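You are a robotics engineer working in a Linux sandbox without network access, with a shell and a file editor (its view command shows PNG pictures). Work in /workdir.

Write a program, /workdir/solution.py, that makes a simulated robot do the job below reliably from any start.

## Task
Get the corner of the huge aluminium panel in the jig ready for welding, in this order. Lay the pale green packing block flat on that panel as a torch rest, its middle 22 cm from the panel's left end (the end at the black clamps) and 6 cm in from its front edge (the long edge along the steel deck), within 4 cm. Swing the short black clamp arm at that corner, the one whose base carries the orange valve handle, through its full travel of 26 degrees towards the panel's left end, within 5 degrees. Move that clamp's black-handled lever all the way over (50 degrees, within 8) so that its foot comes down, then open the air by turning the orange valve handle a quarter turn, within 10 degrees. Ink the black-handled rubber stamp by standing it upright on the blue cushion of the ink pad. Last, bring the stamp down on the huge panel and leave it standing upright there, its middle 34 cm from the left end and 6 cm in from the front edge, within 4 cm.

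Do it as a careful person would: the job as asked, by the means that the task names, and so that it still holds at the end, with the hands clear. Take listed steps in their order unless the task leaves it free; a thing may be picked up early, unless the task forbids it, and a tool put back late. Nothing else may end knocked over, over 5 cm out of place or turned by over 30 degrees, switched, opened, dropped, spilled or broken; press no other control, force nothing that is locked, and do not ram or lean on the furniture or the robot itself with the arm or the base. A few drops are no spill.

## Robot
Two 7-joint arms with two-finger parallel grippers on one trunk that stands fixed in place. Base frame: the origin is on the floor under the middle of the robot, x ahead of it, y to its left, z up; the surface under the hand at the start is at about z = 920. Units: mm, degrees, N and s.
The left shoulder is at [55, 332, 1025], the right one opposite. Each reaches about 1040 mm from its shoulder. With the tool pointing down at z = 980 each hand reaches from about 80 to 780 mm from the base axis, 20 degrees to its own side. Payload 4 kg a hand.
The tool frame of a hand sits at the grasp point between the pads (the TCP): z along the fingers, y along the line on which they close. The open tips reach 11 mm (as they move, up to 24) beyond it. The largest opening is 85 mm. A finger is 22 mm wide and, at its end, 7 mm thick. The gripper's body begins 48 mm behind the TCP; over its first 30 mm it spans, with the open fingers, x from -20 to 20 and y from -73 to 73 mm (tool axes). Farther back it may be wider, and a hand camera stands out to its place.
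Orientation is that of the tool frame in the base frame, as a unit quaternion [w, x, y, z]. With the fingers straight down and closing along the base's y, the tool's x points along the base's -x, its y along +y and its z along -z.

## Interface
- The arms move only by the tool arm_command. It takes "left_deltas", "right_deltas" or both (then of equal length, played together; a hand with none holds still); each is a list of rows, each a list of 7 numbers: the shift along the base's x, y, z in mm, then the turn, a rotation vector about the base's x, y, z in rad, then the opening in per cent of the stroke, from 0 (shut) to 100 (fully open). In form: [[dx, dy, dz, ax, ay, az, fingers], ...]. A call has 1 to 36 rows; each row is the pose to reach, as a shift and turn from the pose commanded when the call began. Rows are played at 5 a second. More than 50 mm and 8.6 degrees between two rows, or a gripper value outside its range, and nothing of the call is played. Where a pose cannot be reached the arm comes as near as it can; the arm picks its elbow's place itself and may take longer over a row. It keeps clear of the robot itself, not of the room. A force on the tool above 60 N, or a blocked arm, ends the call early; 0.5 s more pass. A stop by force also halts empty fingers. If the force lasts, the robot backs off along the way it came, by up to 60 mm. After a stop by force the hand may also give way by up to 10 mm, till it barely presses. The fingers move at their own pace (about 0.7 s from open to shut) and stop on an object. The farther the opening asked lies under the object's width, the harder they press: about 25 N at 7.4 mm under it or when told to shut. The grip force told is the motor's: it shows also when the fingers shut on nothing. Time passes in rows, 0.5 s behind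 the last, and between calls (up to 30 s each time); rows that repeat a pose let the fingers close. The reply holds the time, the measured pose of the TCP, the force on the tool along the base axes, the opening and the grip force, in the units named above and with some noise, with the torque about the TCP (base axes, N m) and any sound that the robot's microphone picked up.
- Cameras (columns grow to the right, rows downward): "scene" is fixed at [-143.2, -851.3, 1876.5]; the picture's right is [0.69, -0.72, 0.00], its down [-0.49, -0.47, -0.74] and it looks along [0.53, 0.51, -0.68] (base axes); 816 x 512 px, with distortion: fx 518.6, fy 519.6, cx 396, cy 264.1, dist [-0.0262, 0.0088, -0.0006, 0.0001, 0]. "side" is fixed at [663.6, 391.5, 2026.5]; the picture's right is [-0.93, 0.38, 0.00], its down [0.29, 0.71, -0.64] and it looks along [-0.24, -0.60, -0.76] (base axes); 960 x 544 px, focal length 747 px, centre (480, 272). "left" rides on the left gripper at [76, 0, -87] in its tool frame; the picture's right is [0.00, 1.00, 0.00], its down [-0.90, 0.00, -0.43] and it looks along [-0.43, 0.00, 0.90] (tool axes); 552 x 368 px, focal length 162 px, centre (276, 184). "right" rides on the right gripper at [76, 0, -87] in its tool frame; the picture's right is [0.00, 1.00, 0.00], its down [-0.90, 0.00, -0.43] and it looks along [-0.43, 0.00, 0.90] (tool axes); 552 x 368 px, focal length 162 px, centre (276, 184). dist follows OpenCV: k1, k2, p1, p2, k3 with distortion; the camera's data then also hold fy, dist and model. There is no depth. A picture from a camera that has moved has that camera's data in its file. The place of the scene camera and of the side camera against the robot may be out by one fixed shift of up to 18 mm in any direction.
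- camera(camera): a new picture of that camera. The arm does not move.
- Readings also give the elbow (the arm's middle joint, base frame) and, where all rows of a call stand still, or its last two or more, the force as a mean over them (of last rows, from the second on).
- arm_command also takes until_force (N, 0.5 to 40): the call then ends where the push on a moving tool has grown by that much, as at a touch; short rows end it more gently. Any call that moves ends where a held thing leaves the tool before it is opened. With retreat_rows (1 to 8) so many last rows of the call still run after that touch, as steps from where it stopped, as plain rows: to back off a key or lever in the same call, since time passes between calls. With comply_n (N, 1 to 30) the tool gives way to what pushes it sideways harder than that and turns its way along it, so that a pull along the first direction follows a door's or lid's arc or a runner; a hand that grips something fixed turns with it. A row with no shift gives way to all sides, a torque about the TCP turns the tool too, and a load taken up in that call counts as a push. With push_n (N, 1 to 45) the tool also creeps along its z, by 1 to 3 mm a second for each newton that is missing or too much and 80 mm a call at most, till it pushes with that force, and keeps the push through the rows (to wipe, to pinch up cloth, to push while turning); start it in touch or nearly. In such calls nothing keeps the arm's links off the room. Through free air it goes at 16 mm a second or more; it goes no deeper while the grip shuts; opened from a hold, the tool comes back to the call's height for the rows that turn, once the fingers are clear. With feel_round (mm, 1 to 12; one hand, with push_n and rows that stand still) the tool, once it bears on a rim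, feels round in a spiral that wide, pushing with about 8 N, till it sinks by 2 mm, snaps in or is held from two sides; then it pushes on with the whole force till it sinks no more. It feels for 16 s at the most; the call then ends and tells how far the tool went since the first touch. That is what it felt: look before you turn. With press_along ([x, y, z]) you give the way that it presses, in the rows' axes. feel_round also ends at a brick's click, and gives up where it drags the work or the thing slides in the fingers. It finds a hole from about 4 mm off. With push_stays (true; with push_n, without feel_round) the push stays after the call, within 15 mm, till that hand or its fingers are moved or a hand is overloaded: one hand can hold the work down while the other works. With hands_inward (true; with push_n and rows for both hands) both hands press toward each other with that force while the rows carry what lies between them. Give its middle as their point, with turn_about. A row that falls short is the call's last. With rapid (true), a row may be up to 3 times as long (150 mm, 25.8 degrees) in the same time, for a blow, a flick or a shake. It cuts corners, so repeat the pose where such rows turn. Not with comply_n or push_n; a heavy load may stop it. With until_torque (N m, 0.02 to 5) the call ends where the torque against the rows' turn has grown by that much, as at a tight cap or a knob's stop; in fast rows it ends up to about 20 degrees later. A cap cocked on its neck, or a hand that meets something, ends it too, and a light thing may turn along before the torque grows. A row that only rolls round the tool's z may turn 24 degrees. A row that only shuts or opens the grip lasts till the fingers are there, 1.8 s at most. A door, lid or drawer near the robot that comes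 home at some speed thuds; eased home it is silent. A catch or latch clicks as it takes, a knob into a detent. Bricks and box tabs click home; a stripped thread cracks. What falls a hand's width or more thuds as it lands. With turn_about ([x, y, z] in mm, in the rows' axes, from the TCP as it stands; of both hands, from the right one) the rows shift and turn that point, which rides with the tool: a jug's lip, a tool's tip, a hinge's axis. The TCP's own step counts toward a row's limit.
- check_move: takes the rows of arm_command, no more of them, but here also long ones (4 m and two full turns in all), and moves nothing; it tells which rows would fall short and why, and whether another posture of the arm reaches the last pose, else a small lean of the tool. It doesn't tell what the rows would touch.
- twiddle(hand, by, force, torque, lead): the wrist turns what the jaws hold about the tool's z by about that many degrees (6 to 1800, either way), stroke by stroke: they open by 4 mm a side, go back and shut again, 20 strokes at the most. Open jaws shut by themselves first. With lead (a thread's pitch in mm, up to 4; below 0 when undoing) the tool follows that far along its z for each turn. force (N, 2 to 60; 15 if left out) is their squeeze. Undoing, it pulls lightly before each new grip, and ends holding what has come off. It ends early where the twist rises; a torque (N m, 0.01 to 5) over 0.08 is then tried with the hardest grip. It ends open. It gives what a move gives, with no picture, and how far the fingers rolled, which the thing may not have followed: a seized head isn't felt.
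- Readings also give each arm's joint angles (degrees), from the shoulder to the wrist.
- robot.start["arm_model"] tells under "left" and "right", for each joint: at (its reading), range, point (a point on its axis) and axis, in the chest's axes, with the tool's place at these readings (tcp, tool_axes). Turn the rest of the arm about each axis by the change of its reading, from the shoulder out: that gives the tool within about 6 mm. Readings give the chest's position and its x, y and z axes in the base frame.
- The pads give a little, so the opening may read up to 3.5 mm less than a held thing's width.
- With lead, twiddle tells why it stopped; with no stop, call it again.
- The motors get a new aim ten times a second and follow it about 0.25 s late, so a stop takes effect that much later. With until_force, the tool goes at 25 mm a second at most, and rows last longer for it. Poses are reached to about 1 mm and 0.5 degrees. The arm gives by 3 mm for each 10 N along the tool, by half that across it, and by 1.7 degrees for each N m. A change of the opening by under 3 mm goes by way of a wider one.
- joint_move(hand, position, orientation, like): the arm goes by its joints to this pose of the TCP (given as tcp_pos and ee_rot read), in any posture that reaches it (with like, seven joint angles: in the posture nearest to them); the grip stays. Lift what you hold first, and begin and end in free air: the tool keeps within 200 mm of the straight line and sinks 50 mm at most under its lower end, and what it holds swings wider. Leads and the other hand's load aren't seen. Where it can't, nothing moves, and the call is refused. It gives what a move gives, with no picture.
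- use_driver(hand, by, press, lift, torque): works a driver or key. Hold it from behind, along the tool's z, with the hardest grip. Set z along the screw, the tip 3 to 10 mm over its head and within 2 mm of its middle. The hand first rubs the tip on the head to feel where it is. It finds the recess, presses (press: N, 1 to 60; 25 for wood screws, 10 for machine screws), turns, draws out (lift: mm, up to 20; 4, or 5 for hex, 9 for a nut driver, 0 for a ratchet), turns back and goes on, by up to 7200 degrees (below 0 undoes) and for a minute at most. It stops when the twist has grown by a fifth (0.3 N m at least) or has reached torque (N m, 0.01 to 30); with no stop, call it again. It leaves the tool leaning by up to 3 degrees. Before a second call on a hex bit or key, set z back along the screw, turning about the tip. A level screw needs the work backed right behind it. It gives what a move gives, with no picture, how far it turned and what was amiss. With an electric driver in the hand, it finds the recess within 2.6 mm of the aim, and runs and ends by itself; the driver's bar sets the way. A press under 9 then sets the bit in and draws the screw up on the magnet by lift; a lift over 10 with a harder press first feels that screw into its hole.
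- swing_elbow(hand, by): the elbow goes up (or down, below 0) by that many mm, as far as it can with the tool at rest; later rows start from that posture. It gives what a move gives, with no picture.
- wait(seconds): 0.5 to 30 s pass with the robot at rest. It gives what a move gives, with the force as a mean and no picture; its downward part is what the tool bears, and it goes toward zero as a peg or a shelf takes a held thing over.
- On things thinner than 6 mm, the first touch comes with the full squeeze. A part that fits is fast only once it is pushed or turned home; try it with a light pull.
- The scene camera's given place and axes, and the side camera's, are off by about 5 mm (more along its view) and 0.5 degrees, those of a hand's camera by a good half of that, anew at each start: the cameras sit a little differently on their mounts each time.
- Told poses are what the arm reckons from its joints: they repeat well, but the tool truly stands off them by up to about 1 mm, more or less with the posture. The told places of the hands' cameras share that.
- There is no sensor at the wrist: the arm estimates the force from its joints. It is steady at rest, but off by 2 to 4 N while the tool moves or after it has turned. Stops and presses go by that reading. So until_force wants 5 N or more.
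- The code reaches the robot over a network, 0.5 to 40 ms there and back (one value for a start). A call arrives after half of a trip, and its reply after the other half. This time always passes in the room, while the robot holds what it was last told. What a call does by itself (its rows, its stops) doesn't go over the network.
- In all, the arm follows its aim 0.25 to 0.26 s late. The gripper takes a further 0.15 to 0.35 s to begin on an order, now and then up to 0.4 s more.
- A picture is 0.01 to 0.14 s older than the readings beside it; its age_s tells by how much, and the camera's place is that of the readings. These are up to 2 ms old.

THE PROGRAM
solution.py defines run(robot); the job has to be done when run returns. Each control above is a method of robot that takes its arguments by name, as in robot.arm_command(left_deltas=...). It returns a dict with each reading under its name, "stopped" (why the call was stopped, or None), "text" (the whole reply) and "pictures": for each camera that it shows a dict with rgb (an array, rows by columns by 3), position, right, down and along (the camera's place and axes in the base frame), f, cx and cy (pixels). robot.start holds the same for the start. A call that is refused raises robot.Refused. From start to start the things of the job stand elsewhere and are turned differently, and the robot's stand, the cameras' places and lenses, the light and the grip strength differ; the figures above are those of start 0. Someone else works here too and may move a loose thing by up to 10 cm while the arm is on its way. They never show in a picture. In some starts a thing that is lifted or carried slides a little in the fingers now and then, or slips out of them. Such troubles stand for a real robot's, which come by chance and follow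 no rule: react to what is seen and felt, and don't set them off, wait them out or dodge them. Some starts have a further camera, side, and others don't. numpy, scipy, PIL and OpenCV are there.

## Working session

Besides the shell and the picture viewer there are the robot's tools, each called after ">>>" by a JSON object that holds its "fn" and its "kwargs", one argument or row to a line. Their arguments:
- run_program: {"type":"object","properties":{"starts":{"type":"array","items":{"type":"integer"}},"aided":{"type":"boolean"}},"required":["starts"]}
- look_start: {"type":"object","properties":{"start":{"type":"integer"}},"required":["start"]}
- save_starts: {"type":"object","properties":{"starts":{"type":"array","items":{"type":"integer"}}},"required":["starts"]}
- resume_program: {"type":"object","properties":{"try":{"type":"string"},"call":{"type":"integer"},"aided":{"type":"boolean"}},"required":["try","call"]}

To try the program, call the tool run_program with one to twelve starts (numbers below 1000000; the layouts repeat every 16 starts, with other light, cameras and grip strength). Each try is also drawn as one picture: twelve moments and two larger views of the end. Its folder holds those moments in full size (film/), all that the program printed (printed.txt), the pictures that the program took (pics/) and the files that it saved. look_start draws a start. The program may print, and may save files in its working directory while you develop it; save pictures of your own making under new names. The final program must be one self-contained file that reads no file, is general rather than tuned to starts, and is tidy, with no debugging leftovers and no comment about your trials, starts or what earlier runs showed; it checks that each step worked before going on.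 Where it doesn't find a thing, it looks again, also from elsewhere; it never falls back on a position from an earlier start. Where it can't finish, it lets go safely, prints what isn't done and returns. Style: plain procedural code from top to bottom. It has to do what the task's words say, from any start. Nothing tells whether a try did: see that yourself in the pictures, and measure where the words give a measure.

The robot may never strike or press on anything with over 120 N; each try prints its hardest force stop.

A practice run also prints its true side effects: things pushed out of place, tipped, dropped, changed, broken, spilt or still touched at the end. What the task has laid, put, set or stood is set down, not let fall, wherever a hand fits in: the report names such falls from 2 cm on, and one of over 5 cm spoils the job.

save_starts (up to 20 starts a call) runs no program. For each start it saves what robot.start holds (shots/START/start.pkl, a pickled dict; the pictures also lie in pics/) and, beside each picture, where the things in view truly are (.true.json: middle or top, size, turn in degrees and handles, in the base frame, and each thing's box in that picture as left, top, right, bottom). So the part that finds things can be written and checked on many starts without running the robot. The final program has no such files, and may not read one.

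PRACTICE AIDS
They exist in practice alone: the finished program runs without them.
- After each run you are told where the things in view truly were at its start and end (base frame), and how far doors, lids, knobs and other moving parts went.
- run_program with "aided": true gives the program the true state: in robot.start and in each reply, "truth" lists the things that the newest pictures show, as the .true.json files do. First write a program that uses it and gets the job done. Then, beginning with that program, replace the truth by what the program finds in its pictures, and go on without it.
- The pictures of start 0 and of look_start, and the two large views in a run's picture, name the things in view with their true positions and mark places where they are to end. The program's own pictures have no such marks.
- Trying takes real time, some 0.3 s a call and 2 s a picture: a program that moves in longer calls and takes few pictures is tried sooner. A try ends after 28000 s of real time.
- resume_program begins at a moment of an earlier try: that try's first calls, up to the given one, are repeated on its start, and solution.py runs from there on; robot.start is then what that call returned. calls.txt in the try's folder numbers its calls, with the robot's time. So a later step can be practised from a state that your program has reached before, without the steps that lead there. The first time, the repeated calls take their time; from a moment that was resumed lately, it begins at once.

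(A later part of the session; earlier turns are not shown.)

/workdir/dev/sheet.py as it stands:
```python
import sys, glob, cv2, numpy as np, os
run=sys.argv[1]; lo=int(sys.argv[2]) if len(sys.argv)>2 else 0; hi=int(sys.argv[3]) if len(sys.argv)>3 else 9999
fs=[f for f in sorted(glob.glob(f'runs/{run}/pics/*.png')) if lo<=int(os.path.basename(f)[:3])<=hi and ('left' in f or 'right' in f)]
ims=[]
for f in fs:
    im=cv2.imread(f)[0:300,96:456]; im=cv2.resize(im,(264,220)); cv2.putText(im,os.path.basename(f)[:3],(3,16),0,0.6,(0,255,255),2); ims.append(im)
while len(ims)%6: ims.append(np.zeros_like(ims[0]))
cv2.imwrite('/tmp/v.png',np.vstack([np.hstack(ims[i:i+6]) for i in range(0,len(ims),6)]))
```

View /tmp/v.png

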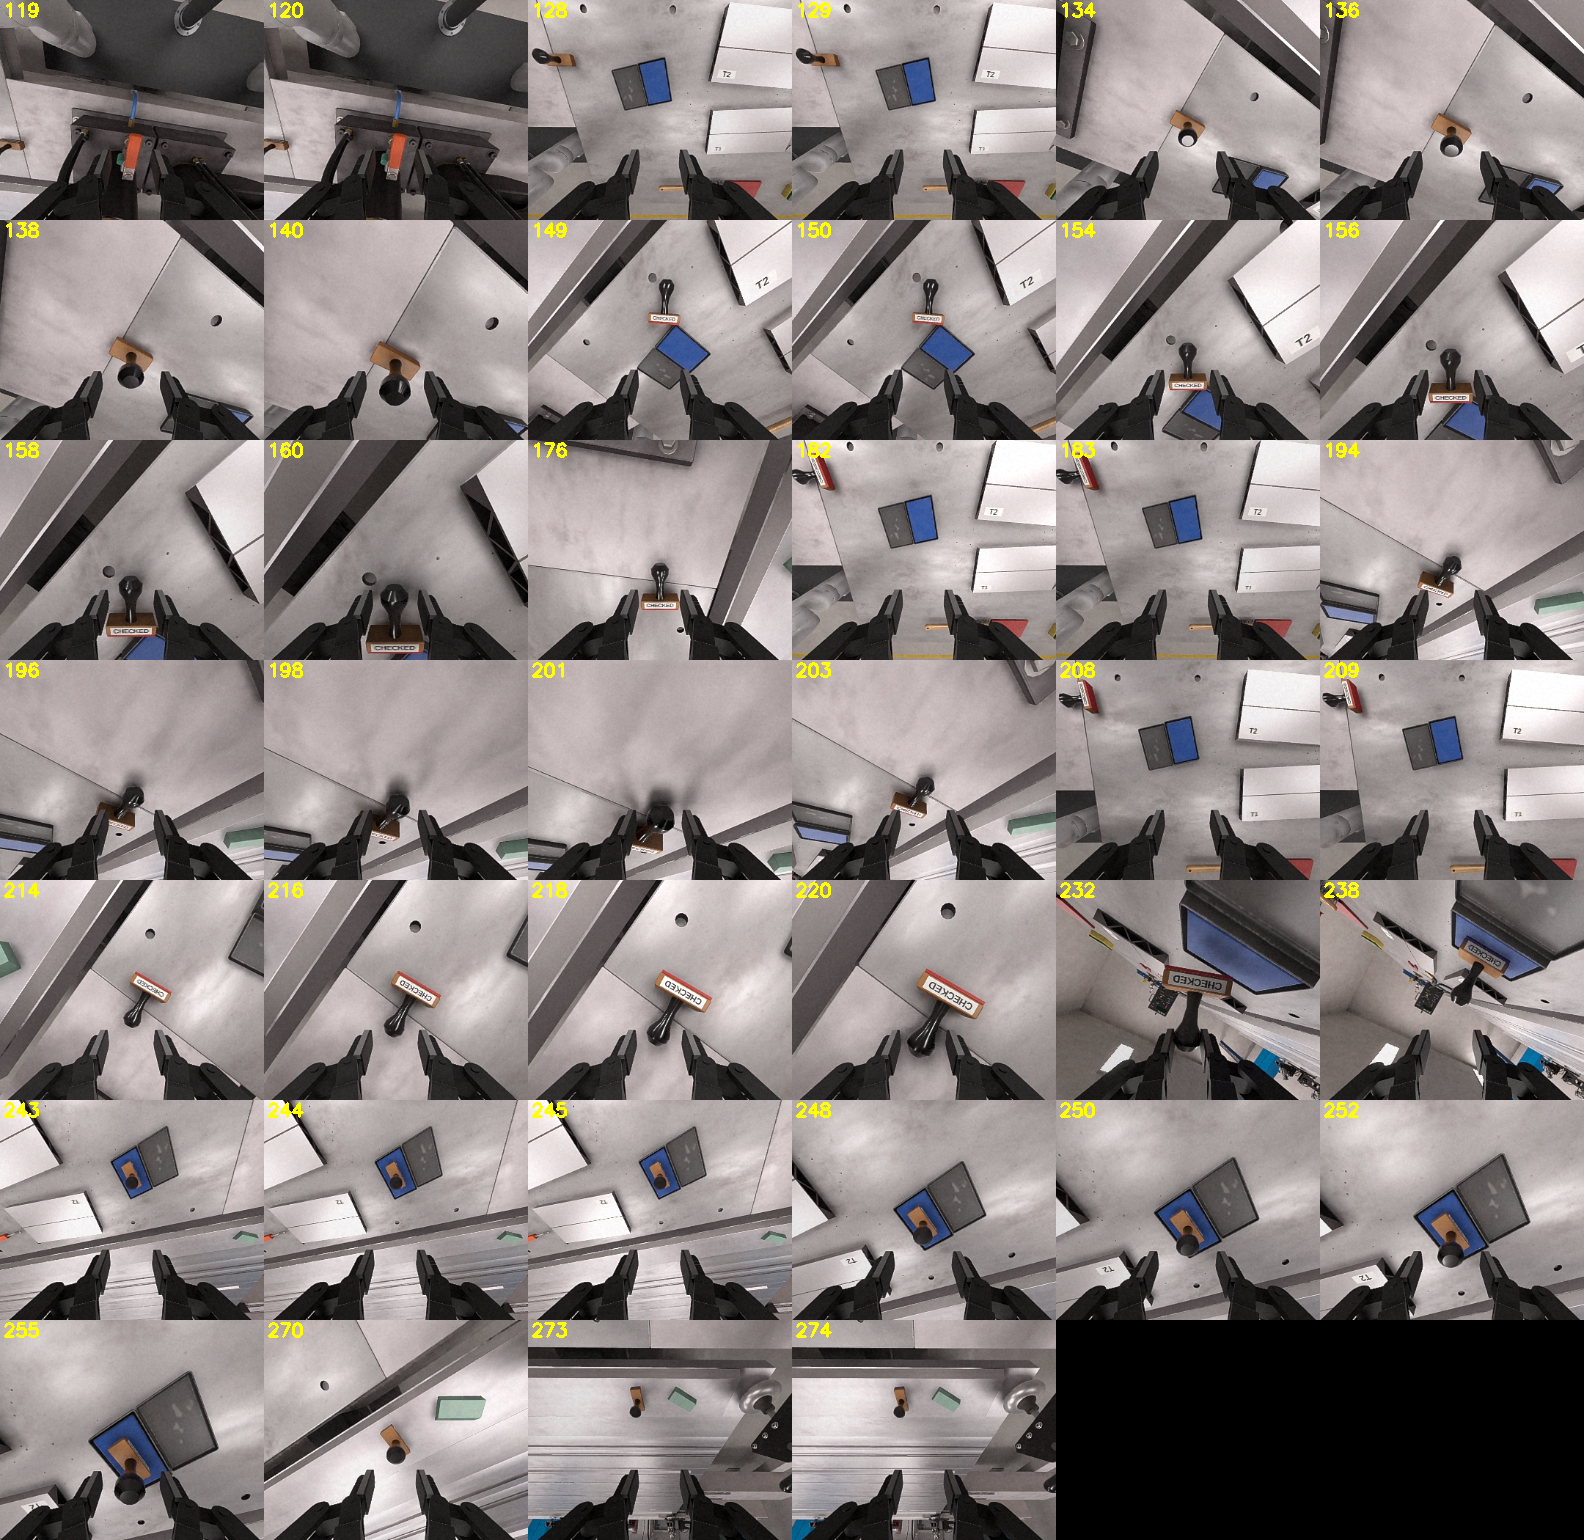

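>>> {"fn": "run_program", "kwargs": {
  "starts": [1016,1017,1018,1019,1020,1021,1022,1023]
}}

```text
start 1016: the program ran to its end; ended at 303 s after 154 calls; force stops 0; side effects: none; picture: runs/031_start1016/film.png
truly, at the start (base frame, mm): packing block middle [232.0, -545.0, 928.0], turned 7.0 degrees; large aluminium panel middle [1650.0, -1700.0, 895.0], turned -90.0 degrees; front short clamp arm middle [464.0, -240.0, 1123.0], turned to -26.0 degrees (shut 0.0, open -26.0); front short clamp lever middle [578.0, -343.0, 1215.0], turned to 0.0 degrees (shut 0.0, open 50.0); orange air valve lever middle [315.0, -153.0, 1111.0], turned to 0.0 degrees (shut 0.0, open 90.0); rubber stamp middle [436.0, -545.0, 957.0], turned 77.0 degrees; ink pad top [379.0, -714.0, 934.0], turned 19.0 degrees; front long clamp arm middle [398.0, 249.0, 1099.0], turned to 0.0 degrees (shut 0.0, open -55.0); ink pad middle [367.0, -680.0, 928.0], turned 19.0 degrees; wire brush middle [9.0, -912.0, 940.0], turned -90.0 degrees; front long clamp foot middle [398.0, 683.0, 1005.0], slid to 0.0 (shut 0.0, open 44.0)
truly, at the end (base frame, mm): packing block middle [677.0, -420.0, 951.0], turned 59.0 degrees; large aluminium panel middle [1650.0, -1700.0, 895.0], turned -90.0 degrees; front short clamp arm middle [474.0, -204.0, 1123.0], turned to -0.1 degrees (shut 0.0, open -26.0); front short clamp lever middle [649.0, -248.0, 1170.0], turned to 50.0 degrees (shut 0.0, open 50.0); orange air valve lever middle [287.0, -181.0, 1111.0], turned to 90.0 degrees (shut 0.0, open 90.0); rubber stamp middle [674.0, -540.0, 980.0], turned -5.0 degrees; ink pad top [379.0, -714.0, 934.0], turned 19.0 degrees; front long clamp arm middle [398.0,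 249.0, 1099.0], turned to 0.0 degrees (shut 0.0, open -55.0); ink pad middle [367.0, -680.0, 928.0], turned 19.0 degrees; front short clamp foot middle [671.0, -213.0, 964.0], slid to 42.6 (shut 0.0, open 44.0); front long clamp foot middle [398.0, 683.0, 1005.0], slid to 0.0 (shut 0.0, open 44.0)
truly, parts that move: front short clamp arm turns from 0 (shut) to -26 (open) degrees: -26 at the start, -26 to 0 on the way, -0.1 at the end; front short clamp lever turns from 0 (shut) to 50 (open) degrees: 0 at the start, 0 to 50 on the way, 50 at the end; orange air valve lever turns from 0 (shut) to 90 (open) degrees: 0 at the start, 0 to 90 on the way, 90 at the end; front long clamp arm turns from 0 (shut) to -55 (open) degrees: 0 at the start, 0 to 0 on the way, 0 at the end; front long clamp foot slides from 0 (shut) to 44 (open) mm: 0 at the start, 0 to 0 on the way, 0 at the end; front short clamp foot slides from 0 (shut) to 44 (open) mm: 0 at the start, 0 to 42.6 on the way, 42.6 at the end
Done: find the jig
Done: lay the packing block on the panel
Done: swing the short clamp arm
Done: move the clamp's lever over
Done: open the air valve
Done: ink the stamp
Done: stand the stamp on the panel
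Done: confirm that block and stamp are in place

start 1017: the program ran to its end; ended at 300 s after 143 calls; force stops 0; side effects: none; picture: runs/031_start1017/film.png
truly, at the start (base frame, mm): packing block middle [209.0, -581.0, 928.0], turned -176.0 degrees; large aluminium panel middle [1600.0, -1700.0, 895.0], turned -90.0 degrees; front short clamp arm middle [414.0, -240.0, 1123.0], turned to -26.0 degrees (shut 0.0, open -26.0); front short clamp lever middle [528.0, -343.0, 1215.0], turned to 0.0 degrees (shut 0.0, open 50.0); orange air valve lever middle [265.0, -153.0, 1111.0], turned to 0.0 degrees (shut 0.0, open 90.0); rubber stamp middle [378.0, -596.0, 957.0], turned 0.0 degrees; ink pad top [279.0, -763.0, 934.0], turned -55.0 degrees; front long clamp arm middle [348.0, 249.0, 1099.0], turned to 0.0 degrees (shut 0.0, open -55.0); ink pad middle [309.0, -742.0, 928.0], turned -55.0 degrees; front long clamp lever middle [384.0, 588.0, 1233.0], turned to 0.0 degrees (shut 0.0, open 70.0); wire brush middle [-41.0, -908.0, 940.0], turned -90.0 degrees; front long clamp foot middle [348.0, 683.0, 1005.0], slid to 0.0 (shut 0.0, open 44.0); aluminium test panel middle [190.0, -1060.0, 931.0], turned -87.0 degrees
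truly, at the end (base frame, mm): packing block middle [625.0, -419.0, 951.0], turned -120.0 degrees; large aluminium panel middle [1600.0, -1700.0, 895.0], turned -90.0 degrees; front short clamp arm middle [424.0, -203.0, 1123.0], turned to -0.0 degrees (shut 0.0, open -26.0); front short clamp lever middle [599.0, -247.0, 1170.0], turned to 50.0 degrees (shut 0.0, open 50.0); orange air valve lever middle [237.0, -181.0, 1111.0], turned to 90.0 degrees (shut 0.0, open 90.0); rubber stamp middle [626.0, -539.0, 980.0], turned -32.0 degrees; ink pad top [279.0, -763.0, 934.0], turned -55.0 degrees; front long clamp arm middle [348.0, 249.0, 1099.0], turned to 0.0 degrees (shut 0.0, open -55.0); front long clamp lever middle [384.0, 588.0, 1233.0], turned to 0.0 degrees (shut 0.0, open 70.0); front short clamp foot middle [621.0, -212.0, 964.0], slid to 42.6 (shut 0.0, open 44.0); front long clamp foot middle [348.0, 683.0, 1005.0], slid to 0.0 (shut 0.0, open 44.0); ink pad middle [309.0, -742.0, 928.0], turned -55.0 degrees
truly, parts that move: front short clamp arm turns from 0 (shut) to -26 (open) degrees: -26 at the start, -26 to 0 on the way, -0 at the end; front short clamp lever turns from 0 (shut) to 50 (open) degrees: 0 at the start, 0 to 50 on the way, 50 at the end; orange air valve lever turns from 0 (shut) to 90 (open) degrees: 0 at the start, 0 to 90 on the way, 90 at the end; front long clamp arm turns from 0 (shut) to -55 (open) degrees: 0 at the start, 0 to 0 on the way, 0 at the end; front long clamp lever turns from 0 (shut) to 70 (open) degrees: 0 at the start, 0 to 0 on the way, 0 at the end; front long clamp foot slides from 0 (shut) to 44 (open) mm: 0 at the start, 0 to 0 on the way, 0 at the end; front short clamp foot slides from 0 (shut) to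 44 (open) mm: 0 at the start, 0 to 42.6 on the way, 42.6 at the end
Done: find the jig
Done: lay the packing block on the panel
Done: swing the short clamp arm
Done: move the clamp's lever over
Done: open the air valve
Done: ink the stamp
Done: stand the stamp on the panel
Done: confirm that block and stamp are in place

start 1018: the program ran to its end; ended at 314 s after 160 calls; force stops 0; side effects: none; picture: runs/031_start1018/film.png
truly, at the start (base frame, mm): packing block middle [206.0, -499.0, 928.0], turned -146.0 degrees; large aluminium panel middle [1600.0, -1650.0, 895.0], turned -90.0 degrees; front short clamp arm middle [414.0, -190.0, 1123.0], turned to -26.0 degrees (shut 0.0, open -26.0); front short clamp lever middle [528.0, -293.0, 1215.0], turned to 0.0 degrees (shut 0.0, open 50.0); orange air valve lever middle [265.0, -103.0, 1111.0], turned to 0.0 degrees (shut 0.0, open 90.0); rubber stamp middle [385.0, -583.0, 957.0], turned -86.0 degrees; ink pad top [175.0, -696.0, 934.0], turned -91.0 degrees; front long clamp arm middle [348.0, 299.0, 1099.0], turned to 0.0 degrees (shut 0.0, open -55.0); ink pad middle [211.0, -697.0, 928.0], turned -91.0 degrees; front long clamp lever middle [384.0, 638.0, 1233.0], turned to 0.0 degrees (shut 0.0, open 70.0); aluminium test panel middle [190.0, -1010.0, 931.0], turned -87.0 degrees; wire brush middle [-41.0, -927.0, 940.0], turned -90.0 degrees; front long clamp foot middle [348.0, 733.0, 1005.0], slid to 0.0 (shut 0.0, open 44.0)
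truly, at the end (base frame, mm): packing block middle [627.0, -371.0, 951.0], turned -121.0 degrees; large aluminium panel middle [1600.0, -1650.0, 895.0], turned -90.0 degrees; front short clamp arm middle [424.0, -153.0, 1123.0], turned to -0.0 degrees (shut 0.0, open -26.0); front short clamp lever middle [599.0, -198.0, 1170.0], turned to 50.0 degrees (shut 0.0, open 50.0); orange air valve lever middle [237.0, -131.0, 1111.0], turned to 90.0 degrees (shut 0.0, open 90.0); rubber stamp middle [624.0, -488.0, 980.0], turned -31.0 degrees; ink pad top [175.0, -696.0, 934.0], turned -91.0 degrees; front long clamp arm middle [348.0, 299.0, 1099.0], turned to 0.0 degrees (shut 0.0, open -55.0); front long clamp lever middle [384.0, 638.0, 1233.0], turned to 0.0 degrees (shut 0.0, open 70.0); front short clamp foot middle [621.0, -162.0, 964.0], slid to 42.6 (shut 0.0, open 44.0); front long clamp foot middle [348.0, 733.0, 1005.0], slid to 0.0 (shut 0.0, open 44.0)
truly, parts that move: front short clamp arm turns from 0 (shut) to -26 (open) degrees: -26 at the start, -26 to 0 on the way, -0 at the end; front short clamp lever turns from 0 (shut) to 50 (open) degrees: 0 at the start, 0 to 50 on the way, 50 at the end; orange air valve lever turns from 0 (shut) to 90 (open) degrees: 0 at the start, 0 to 90 on the way, 90 at the end; front long clamp arm turns from 0 (shut) to -55 (open) degrees: 0 at the start, 0 to 0 on the way, 0 at the end; front long clamp lever turns from 0 (shut) to 70 (open) degrees: 0 at the start, 0 to 0 on the way, 0 at the end; front long clamp foot slides from 0 (shut) to 44 (open) mm: 0 at the start, 0 to 0 on the way, 0 at the end; front short clamp foot slides from 0 (shut) to 44 (open) mm: 0 at the start, 0 to 42.6 on the way, 42.6 at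 the end
Done: find the jig
Done: lay the packing block on the panel
Done: swing the short clamp arm
Done: move the clamp's lever over
Done: open the air valve
Done: ink the stamp
Done: stand the stamp on the panel
Done: confirm that block and stamp are in place

start 1019: the program ran to its end; ended at 303 s after 148 calls; force stops 0; side effects: none; picture: runs/031_start1019/film.png
truly, at the start (base frame, mm): packing block middle [361.0, -648.0, 928.0], turned -167.0 degrees; large aluminium panel middle [1700.0, -1700.0, 895.0], turned -90.0 degrees; front short clamp arm middle [514.0, -240.0, 1123.0], turned to -26.0 degrees (shut 0.0, open -26.0); front short clamp lever middle [628.0, -343.0, 1215.0], turned to 0.0 degrees (shut 0.0, open 50.0); orange air valve lever middle [365.0, -153.0, 1111.0], turned to 0.0 degrees (shut 0.0, open 90.0); rubber stamp middle [464.0, -599.0, 957.0], turned 10.0 degrees; ink pad top [304.0, -804.0, 934.0], turned -59.0 degrees; front long clamp arm middle [448.0, 249.0, 1099.0], turned to 0.0 degrees (shut 0.0, open -55.0); ink pad middle [335.0, -785.0, 928.0], turned -59.0 degrees; front long clamp lever middle [484.0, 588.0, 1233.0], turned to 0.0 degrees (shut 0.0, open 70.0); front long clamp foot middle [448.0, 683.0, 1005.0], slid to 0.0 (shut 0.0, open 44.0); wire brush middle [59.0, -989.0, 940.0], turned -90.0 degrees
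truly, at the end (base frame, mm): packing block middle [727.0, -422.0, 951.0], turned -120.0 degrees; large aluminium panel middle [1700.0, -1700.0, 895.0], turned -90.0 degrees; front short clamp arm middle [524.0, -203.0, 1123.0], turned to -0.0 degrees (shut 0.0, open -26.0); front short clamp lever middle [699.0, -248.0, 1170.0], turned to 50.0 degrees (shut 0.0, open 50.0); orange air valve lever middle [337.0, -181.0, 1111.0], turned to 90.0 degrees (shut 0.0, open 90.0); rubber stamp middle [723.0, -539.0, 980.0], turned -29.0 degrees; ink pad top [304.0, -804.0, 934.0], turned -59.0 degrees; front long clamp arm middle [448.0, 249.0, 1099.0], turned to 0.0 degrees (shut 0.0, open -55.0); front long clamp lever middle [484.0, 588.0, 1233.0], turned to 0.0 degrees (shut 0.0, open 70.0); front long clamp foot middle [448.0, 683.0, 1005.0], slid to 0.0 (shut 0.0, open 44.0); front short clamp foot middle [721.0, -212.0, 964.0], slid to 42.6 (shut 0.0, open 44.0)
truly, parts that move: front short clamp arm turns from 0 (shut) to -26 (open) degrees: -26 at the start, -26 to 0 on the way, -0 at the end; front short clamp lever turns from 0 (shut) to 50 (open) degrees: 0 at the start, 0 to 50 on the way, 50 at the end; orange air valve lever turns from 0 (shut) to 90 (open) degrees: 0 at the start, 0 to 90 on the way, 90 at the end; front long clamp arm turns from 0 (shut) to -55 (open) degrees: 0 at the start, 0 to 0 on the way, 0 at the end; front long clamp lever turns from 0 (shut) to 70 (open) degrees: 0 at the start, 0 to 0 on the way, 0 at the end; front long clamp foot slides from 0 (shut) to 44 (open) mm: 0 at the start, 0 to 0 on the way, 0 at the end; front short clamp foot slides from 0 (shut) to 44 (open) mm: 0 at the start, 0 to 42.6 on the way, 42.6 at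 the end
Done: find the jig
Done: lay the packing block on the panel
Done: swing the short clamp arm
Done: move the clamp's lever over
Done: open the air valve
Done: ink the stamp
Done: stand the stamp on the panel
Done: confirm that block and stamp are in place

start 1020: the program ran to its end; ended at 298 s after 150 calls; force stops 0; side effects: none; picture: runs/031_start1020/film.png
truly, at the start (base frame, mm): packing block middle [184.0, -591.0, 928.0], turned 76.0 degrees; large aluminium panel middle [1600.0, -1700.0, 895.0], turned -90.0 degrees; front short clamp arm middle [414.0, -240.0, 1123.0], turned to -26.0 degrees (shut 0.0, open -26.0); front short clamp lever middle [528.0, -343.0, 1215.0], turned to 0.0 degrees (shut 0.0, open 50.0); orange air valve lever middle [265.0, -153.0, 1111.0], turned to 0.0 degrees (shut 0.0, open 90.0); rubber stamp middle [352.0, -544.0, 957.0], turned -168.0 degrees; ink pad top [224.0, -742.0, 934.0], turned -168.0 degrees; front long clamp arm middle [348.0, 249.0, 1099.0], turned to 0.0 degrees (shut 0.0, open -55.0); ink pad middle [231.0, -777.0, 928.0], turned -168.0 degrees; front long clamp lever middle [384.0, 588.0, 1233.0], turned to 0.0 degrees (shut 0.0, open 70.0); front long clamp foot middle [348.0, 683.0, 1005.0], slid to 0.0 (shut 0.0, open 44.0); aluminium test panel middle [190.0, -1060.0, 931.0], turned -87.0 degrees
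truly, at the end (base frame, mm): packing block middle [621.0, -419.0, 951.0], turned 59.0 degrees; large aluminium panel middle [1600.0, -1700.0, 895.0], turned -90.0 degrees; front short clamp arm middle [424.0, -203.0, 1123.0], turned to -0.0 degrees (shut 0.0, open -26.0); front short clamp lever middle [599.0, -248.0, 1170.0], turned to 50.0 degrees (shut 0.0, open 50.0); orange air valve lever middle [237.0, -181.0, 1111.0], turned to 90.0 degrees (shut 0.0, open 90.0); rubber stamp middle [625.0, -538.0, 980.0], turned -179.0 degrees; ink pad top [224.0, -742.0, 934.0], turned -168.0 degrees; front long clamp arm middle [348.0, 249.0, 1099.0], turned to 0.0 degrees (shut 0.0, open -55.0); front long clamp lever middle [384.0, 588.0, 1233.0], turned to 0.0 degrees (shut 0.0, open 70.0); front short clamp foot middle [621.0, -212.0, 964.0], slid to 42.6 (shut 0.0, open 44.0); front long clamp foot middle [348.0, 683.0, 1005.0], slid to 0.0 (shut 0.0, open 44.0)
truly, parts that move: front short clamp arm turns from 0 (shut) to -26 (open) degrees: -26 at the start, -26 to 0 on the way, -0 at the end; front short clamp lever turns from 0 (shut) to 50 (open) degrees: 0 at the start, 0 to 50 on the way, 50 at the end; orange air valve lever turns from 0 (shut) to 90 (open) degrees: 0 at the start, 0 to 90 on the way, 90 at the end; front long clamp arm turns from 0 (shut) to -55 (open) degrees: 0 at the start, 0 to 0 on the way, 0 at the end; front long clamp lever turns from 0 (shut) to 70 (open) degrees: 0 at the start, 0 to 0 on the way, 0 at the end; front long clamp foot slides from 0 (shut) to 44 (open) mm: 0 at the start, 0 to 0 on the way, 0 at the end; front short clamp foot slides from 0 (shut) to 44 (open) mm: 0 at the start, 0 to 42.6 on the way, 42.6 at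 the end
Done: find the jig
Done: lay the packing block on the panel
Done: swing the short clamp arm
Done: move the clamp's lever over
Done: open the air valve
Done: ink the stamp
Done: stand the stamp on the panel
Done: confirm that block and stamp are in place

start 1021: the program ran to its end; ended at 301 s after 151 calls; force stops 0; side effects: none; picture: runs/031_start1021/film.png
truly, at the start (base frame, mm): packing block middle [239.0, -601.0, 928.0], turned -115.0 degrees; large aluminium panel middle [1600.0, -1700.0, 895.0], turned -90.0 degrees; front short clamp arm middle [414.0, -240.0, 1123.0], turned to -26.0 degrees (shut 0.0, open -26.0); front short clamp lever middle [528.0, -343.0, 1215.0], turned to 0.0 degrees (shut 0.0, open 50.0); orange air valve lever middle [265.0, -153.0, 1111.0], turned to 0.0 degrees (shut 0.0, open 90.0); rubber stamp middle [338.0, -551.0, 957.0], turned 48.0 degrees; ink pad top [247.0, -733.0, 934.0], turned 124.0 degrees; front long clamp arm middle [348.0, 249.0, 1099.0], turned to 0.0 degrees (shut 0.0, open -55.0); ink pad middle [217.0, -753.0, 928.0], turned 124.0 degrees; front long clamp lever middle [384.0, 588.0, 1233.0], turned to 0.0 degrees (shut 0.0, open 70.0); front long clamp foot middle [348.0, 683.0, 1005.0], slid to 0.0 (shut 0.0, open 44.0); aluminium test panel middle [190.0, -1060.0, 931.0], turned -87.0 degrees
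truly, at the end (base frame, mm): packing block middle [624.0, -420.0, 951.0], turned -118.0 degrees; large aluminium panel middle [1600.0, -1700.0, 895.0], turned -90.0 degrees; front short clamp arm middle [424.0, -203.0, 1123.0], turned to -0.0 degrees (shut 0.0, open -26.0); front short clamp lever middle [599.0, -247.0, 1170.0], turned to 50.0 degrees (shut 0.0, open 50.0); orange air valve lever middle [237.0, -181.0, 1111.0], turned to 90.0 degrees (shut 0.0, open 90.0); rubber stamp middle [625.0, -538.0, 980.0], turned 179.0 degrees; ink pad top [247.0, -733.0, 934.0], turned 124.0 degrees; front long clamp arm middle [348.0, 249.0, 1099.0], turned to 0.0 degrees (shut 0.0, open -55.0); front long clamp lever middle [384.0, 588.0, 1233.0], turned to 0.0 degrees (shut 0.0, open 70.0); front short clamp foot middle [621.0, -212.0, 964.0], slid to 42.6 (shut 0.0, open 44.0); front long clamp foot middle [348.0, 683.0, 1005.0], slid to 0.0 (shut 0.0, open 44.0); ink pad middle [217.0, -753.0, 928.0], turned 124.0 degrees
truly, parts that move: front short clamp arm turns from 0 (shut) to -26 (open) degrees: -26 at the start, -26 to 0 on the way, -0 at the end; front short clamp lever turns from 0 (shut) to 50 (open) degrees: 0 at the start, 0 to 50 on the way, 50 at the end; orange air valve lever turns from 0 (shut) to 90 (open) degrees: 0 at the start, 0 to 90 on the way, 90 at the end; front long clamp arm turns from 0 (shut) to -55 (open) degrees: 0 at the start, 0 to 0 on the way, 0 at the end; front long clamp lever turns from 0 (shut) to 70 (open) degrees: 0 at the start, 0 to 0 on the way, 0 at the end; front long clamp foot slides from 0 (shut) to 44 (open) mm: 0 at the start, 0 to 0 on the way, 0 at the end; front short clamp foot slides from 0 (shut) to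 44 (open) mm: 0 at the start, 0 to 42.6 on the way, 42.6 at the end
Done: find the jig
Done: lay the packing block on the panel
Done: swing the short clamp arm
Done: move the clamp's lever over
Done: open the air valve
Done: ink the stamp
Done: stand the stamp on the panel
Done: confirm that block and stamp are in place

start 1022: the program ran to its end; ended at 305 s after 146 calls; force stops 0; side effects: none; picture: runs/031_start1022/film.png
truly, at the start (base frame, mm): packing block middle [290.0, -738.0, 928.0], turned 144.0 degrees; large aluminium panel middle [1700.0, -1700.0, 895.0], turned -90.0 degrees; front short clamp arm middle [514.0, -240.0, 1123.0], turned to -26.0 degrees (shut 0.0, open -26.0); front short clamp lever middle [628.0, -343.0, 1215.0], turned to 0.0 degrees (shut 0.0, open 50.0); orange air valve lever middle [365.0, -153.0, 1111.0], turned to 0.0 degrees (shut 0.0, open 90.0); rubber stamp middle [486.0, -587.0, 957.0], turned -27.0 degrees; ink pad top [457.0, -717.0, 934.0], turned -133.0 degrees; front long clamp arm middle [448.0, 249.0, 1099.0], turned to 0.0 degrees (shut 0.0, open -55.0); ink pad middle [483.0, -742.0, 928.0], turned -133.0 degrees; front long clamp foot middle [448.0, 683.0, 1005.0], slid to 0.0 (shut 0.0, open 44.0); wire brush middle [59.0, -1006.0, 940.0], turned -90.0 degrees
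truly, at the end (base frame, mm): packing block middle [726.0, -422.0, 951.0], turned -120.0 degrees; large aluminium panel middle [1700.0, -1700.0, 895.0], turned -90.0 degrees; front short clamp arm middle [524.0, -204.0, 1123.0], turned to -0.2 degrees (shut 0.0, open -26.0); front short clamp lever middle [699.0, -248.0, 1170.0], turned to 50.0 degrees (shut 0.0, open 50.0); orange air valve lever middle [337.0, -181.0, 1111.0], turned to 90.0 degrees (shut 0.0, open 90.0); rubber stamp middle [722.0, -540.0, 980.0], turned 30.0 degrees; ink pad top [457.0, -717.0, 934.0], turned -133.0 degrees; front long clamp arm middle [448.0, 249.0, 1099.0], turned to 0.0 degrees (shut 0.0, open -55.0); front long clamp foot middle [448.0, 683.0, 1005.0], slid to 0.0 (shut 0.0, open 44.0); front short clamp foot middle [721.0, -213.0, 964.0], slid to 42.6 (shut 0.0, open 44.0); ink pad middle [483.0, -742.0, 928.0], turned -133.0 degrees
truly, parts that move: front short clamp arm turns from 0 (shut) to -26 (open) degrees: -26 at the start, -26 to 0 on the way, -0.2 at the end; front short clamp lever turns from 0 (shut) to 50 (open) degrees: 0 at the start, 0 to 50 on the way, 50 at the end; orange air valve lever turns from 0 (shut) to 90 (open) degrees: 0 at the start, 0 to 90 on the way, 90 at the end; front long clamp arm turns from 0 (shut) to -55 (open) degrees: 0 at the start, 0 to 0 on the way, 0 at the end; front long clamp foot slides from 0 (shut) to 44 (open) mm: 0 at the start, 0 to 0 on the way, 0 at the end; front short clamp foot slides from 0 (shut) to 44 (open) mm: 0 at the start, 0 to 42.6 on the way, 42.6 at the end
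Done: find the jig
Done: lay the packing block on the panel
Done: swing the short clamp arm
Done: move the clamp's lever over
Done: open the air valve
Done: ink the stamp
Done: stand the stamp on the panel
Done: confirm that block and stamp are in place

start 1023: the program ran to its end; ended at 299 s after 146 calls; force stops 0; side effects: none; picture: runs/031_start1023/film.png
truly, at the start (base frame, mm): packing block middle [225.0, -549.0, 928.0], turned -129.0 degrees; large aluminium panel middle [1600.0, -1700.0, 895.0], turned -90.0 degrees; front short clamp arm middle [414.0, -240.0, 1123.0], turned to -26.0 degrees (shut 0.0, open -26.0); front short clamp lever middle [528.0, -343.0, 1215.0], turned to 0.0 degrees (shut 0.0, open 50.0); orange air valve lever middle [265.0, -153.0, 1111.0], turned to 0.0 degrees (shut 0.0, open 90.0); rubber stamp middle [377.0, -551.0, 957.0], turned 125.0 degrees; ink pad top [208.0, -716.0, 934.0], turned 116.0 degrees; front long clamp arm middle [348.0, 249.0, 1099.0], turned to 0.0 degrees (shut 0.0, open -55.0); ink pad middle [175.0, -732.0, 928.0], turned 116.0 degrees; front long clamp lever middle [384.0, 588.0, 1233.0], turned to 0.0 degrees (shut 0.0, open 70.0); wire brush middle [-41.0, -971.0, 940.0], turned -90.0 degrees; aluminium test panel middle [190.0, -1060.0, 931.0], turned -87.0 degrees
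truly, at the end (base frame, mm): packing block middle [625.0, -420.0, 951.0], turned -150.0 degrees; large aluminium panel middle [1600.0, -1700.0, 895.0], turned -90.0 degrees; front short clamp arm middle [424.0, -203.0, 1123.0], turned to -0.0 degrees (shut 0.0, open -26.0); front short clamp lever middle [599.0, -247.0, 1170.0], turned to 50.0 degrees (shut 0.0, open 50.0); orange air valve lever middle [237.0, -181.0, 1111.0], turned to 90.0 degrees (shut 0.0, open 90.0); rubber stamp middle [624.0, -540.0, 980.0], turned 178.0 degrees; ink pad top [208.0, -716.0, 934.0], turned 116.0 degrees; front long clamp arm middle [348.0, 249.0, 1099.0], turned to 0.0 degrees (shut 0.0, open -55.0); front long clamp lever middle [384.0, 588.0, 1233.0], turned to 0.0 degrees (shut 0.0, open 70.0); front short clamp foot middle [621.0, -212.0, 964.0], slid to 42.6 (shut 0.0, open 44.0)
truly, parts that move: front short clamp arm turns from 0 (shut) to -26 (open) degrees: -26 at the start, -26 to 0 on the way, -0 at the end; front short clamp lever turns from 0 (shut) to 50 (open) degrees: 0 at the start, 0 to 50 on the way, 50 at the end; orange air valve lever turns from 0 (shut) to 90 (open) degrees: 0 at the start, 0 to 90 on the way, 90 at the end; front long clamp arm turns from 0 (shut) to -55 (open) degrees: 0 at the start, 0 to 0 on the way, 0 at the end; front long clamp lever turns from 0 (shut) to 70 (open) degrees: 0 at the start, 0 to 0 on the way, 0 at the end; front short clamp foot slides from 0 (shut) to 44 (open) mm: 0 at the start, 0 to 42.6 on the way, 42.6 at the end
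Done: find the jig
Done: lay the packing block on the panel
Done: swing the short clamp arm
Done: move the clamp's lever over
Done: open the air valve
Done: ink the stamp
Done: stand the stamp on the panel
Done: confirm that block and stamp are in place
```

```bash
cd /workdir && cat > dev/ink.py <<'E'
import sys, glob, cv2, numpy as np, os, re
ims=[]
for run in sorted(sum((glob.glob('runs/'+p) for p in sys.argv[1:]),[])):
    s=''.join('c' if 'camera' in l else 'a' for l in open(run+'/calls.txt'))
    compact=re.sub(r'a{2,}',lambda m:f'[{len(m.group())}]',s).replace('cacacac','<GRASP>')
    print(run[-4:],compact.count('GRASP'),compact)
    fs=[f for f in sorted(glob.glob(run+'/pics/*.png')) if 'left' in f or 'right' in f]
    im=cv2.imread(fs[-6])[60:300,136:416]; im=cv2.resize(im,(336,288)); cv2.putText(im,run[-4:]+' '+os.path.basename(fs[-6])[:3],(3,16),0,0.6,(0,0,255),2); ims.append(im)
while len(ims)%4: ims.append(np.zeros_like(ims[0]))
cv2.imwrite('/tmp/v.png',np.vstack([np.hstack(ims[i:i+4]) for i in range(0,len(ims),4)]))
E
python3 dev/ink.py '030_*' '031_*'
```

```text
1008 4 [4]ccc[4]<GRASP>[7]c[41]c[16]ccc[4]cc[3]<GRASP>[4]cc[2]<GRASP>[8]c[5]ccc[2]<GRASP>[13]cacca
1009 4 [4]ccc[8]<GRASP>[5]<GRASP>ac[6]c[45]c[16]ccc[9]<GRASP>[11]cc[4]ccaccc[3]<GRASP>[14]c[2]cca
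1010 4 accc[3]<GRASP>[7]c[40]c[16]ccc[5]<GRASP>[9]c[5]ccc[9]<GRASP>[12]c[2]<GRASP>[8]c[2]cca
1011 3 accc[3]<GRASP>[7]c[41]c[16]cccc[4]cc[3]<GRASP>[9]c[4]ccc[3]<GRASP>[14]c[2]cca
1012 3 [4]ccc[4]<GRASP>[12]c[41]c[16]ccc[5]cc[3]<GRASP>[10]c[4]ccc[2]<GRASP>[13]cacca
1013 3 [3]ccc[3]<GRASP>[6]c[40]c[16]ccc[4]cc[3]<GRASP>[8]c[4]ccc[2]<GRASP>[15]cacca
1014 3 accc[3]<GRASP>[7]c[41]c[16]ccc[4]cc[2]<GRASP>[7]c[4]ccc[2]<GRASP>[15]cacca
1015 6 accc[3]<GRASP>[19]c[41]c[16]ccc[5]cc[3]<GRASP>[7]cc[2]<GRASP>[13]ccc[3]cc[9]<GRASP>acc[3]cc[3]<GRASP>[10]c[5]ccc[2]ccc[2]<GRASP>[14]cacca
1016 3 [3]ccc[4]<GRASP>[16]c[44]c[16]ccc[4]<GRASP>[9]c[4]ccc[2]<GRASP>[14]cacca
1017 3 accc[3]<GRASP>[7]c[40]c[16]ccc[4]cc[3]<GRASP>[8]c[4]ccc[3]<GRASP>[13]c[2]cca
1018 4 accc[3]<GRASP>[4]c[2]<GRASP>[6]c[41]c[16]ccc[4]cccac[2]<GRASP>[8]c[4]ccc[2]<GRASP>[15]c[2]cca
1019 3 [3]ccc[4]<GRASP>[7]c[41]c[16]ccc[4]cc[3]<GRASP>[9]c[4]ccc[2]<GRASP>[15]cacca
1020 3 accc[3]<GRASP>[13]c[41]c[16]ccc[4]cc[3]<GRASP>[8]c[4]ccc[3]<GRASP>[14]cacca
1021 3 accc[3]<GRASP>[14]c[41]c[16]ccc[4]cc[4]<GRASP>[8]c[4]ccc[2]<GRASP>[13]c[2]cca
1022 3 [3]ccc[5]<GRASP>[8]c[40]c[16]ccc[6]<GRASP>[9]c[4]ccc[2]<GRASP>[15]cacca
1023 3 accc[5]<GRASP>[7]c[39]c[16]ccc[4]cc[3]<GRASP>[8]c[4]ccc[3]<GRASP>[15]c[2]cca
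```

View /tmp/v.png

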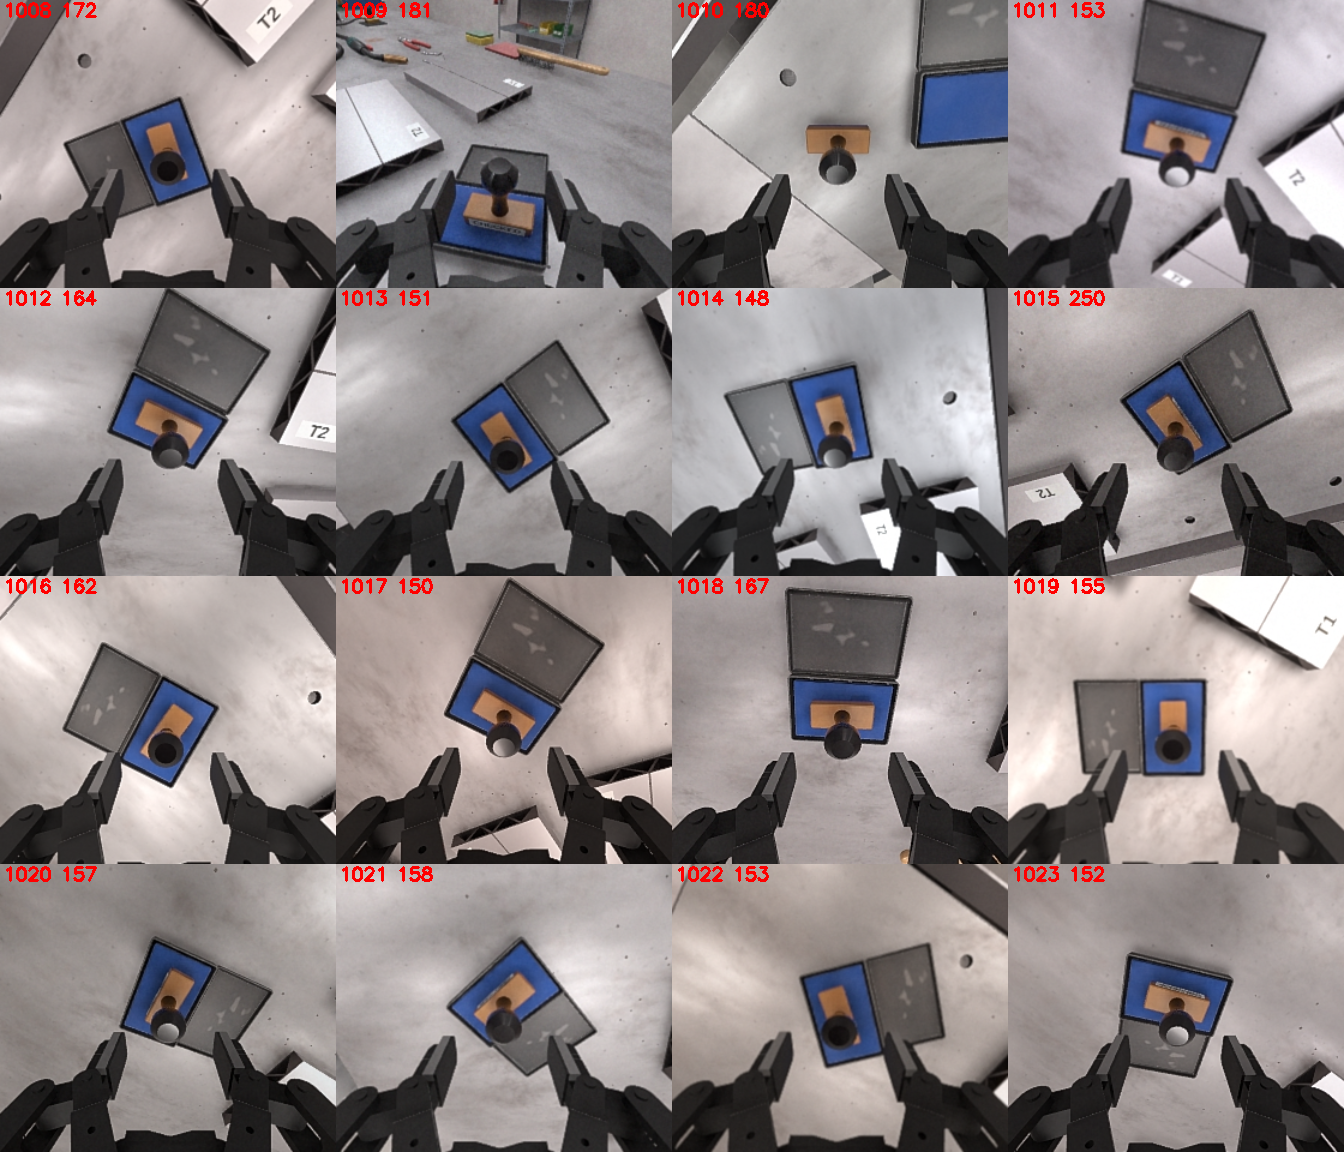

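```bash
cd /workdir && python3 dev/sheet.py 030_start1010 135 && cp /tmp/v.png /tmp/a.png && python3 dev/sheet.py 030_start1008 118 150 && cp /tmp/v.png /tmp/b.png && python3 dev/sheet.py 031_start1018 8 55 && cp /tmp/v.png /tmp/c.png && python3 dev/sheet.py 030_start1009 12 70 && cp /tmp/v.png /tmp/d.png && python3 -c "
import cv2,numpy as np
cv2.imwrite('/tmp/v.png',np.vstack([cv2.imread('/tmp/a.png'),cv2.imread('/tmp/b.png')]))
cv2.imwrite('/tmp/w.png',np.vstack([cv2.imread('/tmp/c.png'),cv2.imread('/tmp/d.png')]))"
```

```text
(no output)
```

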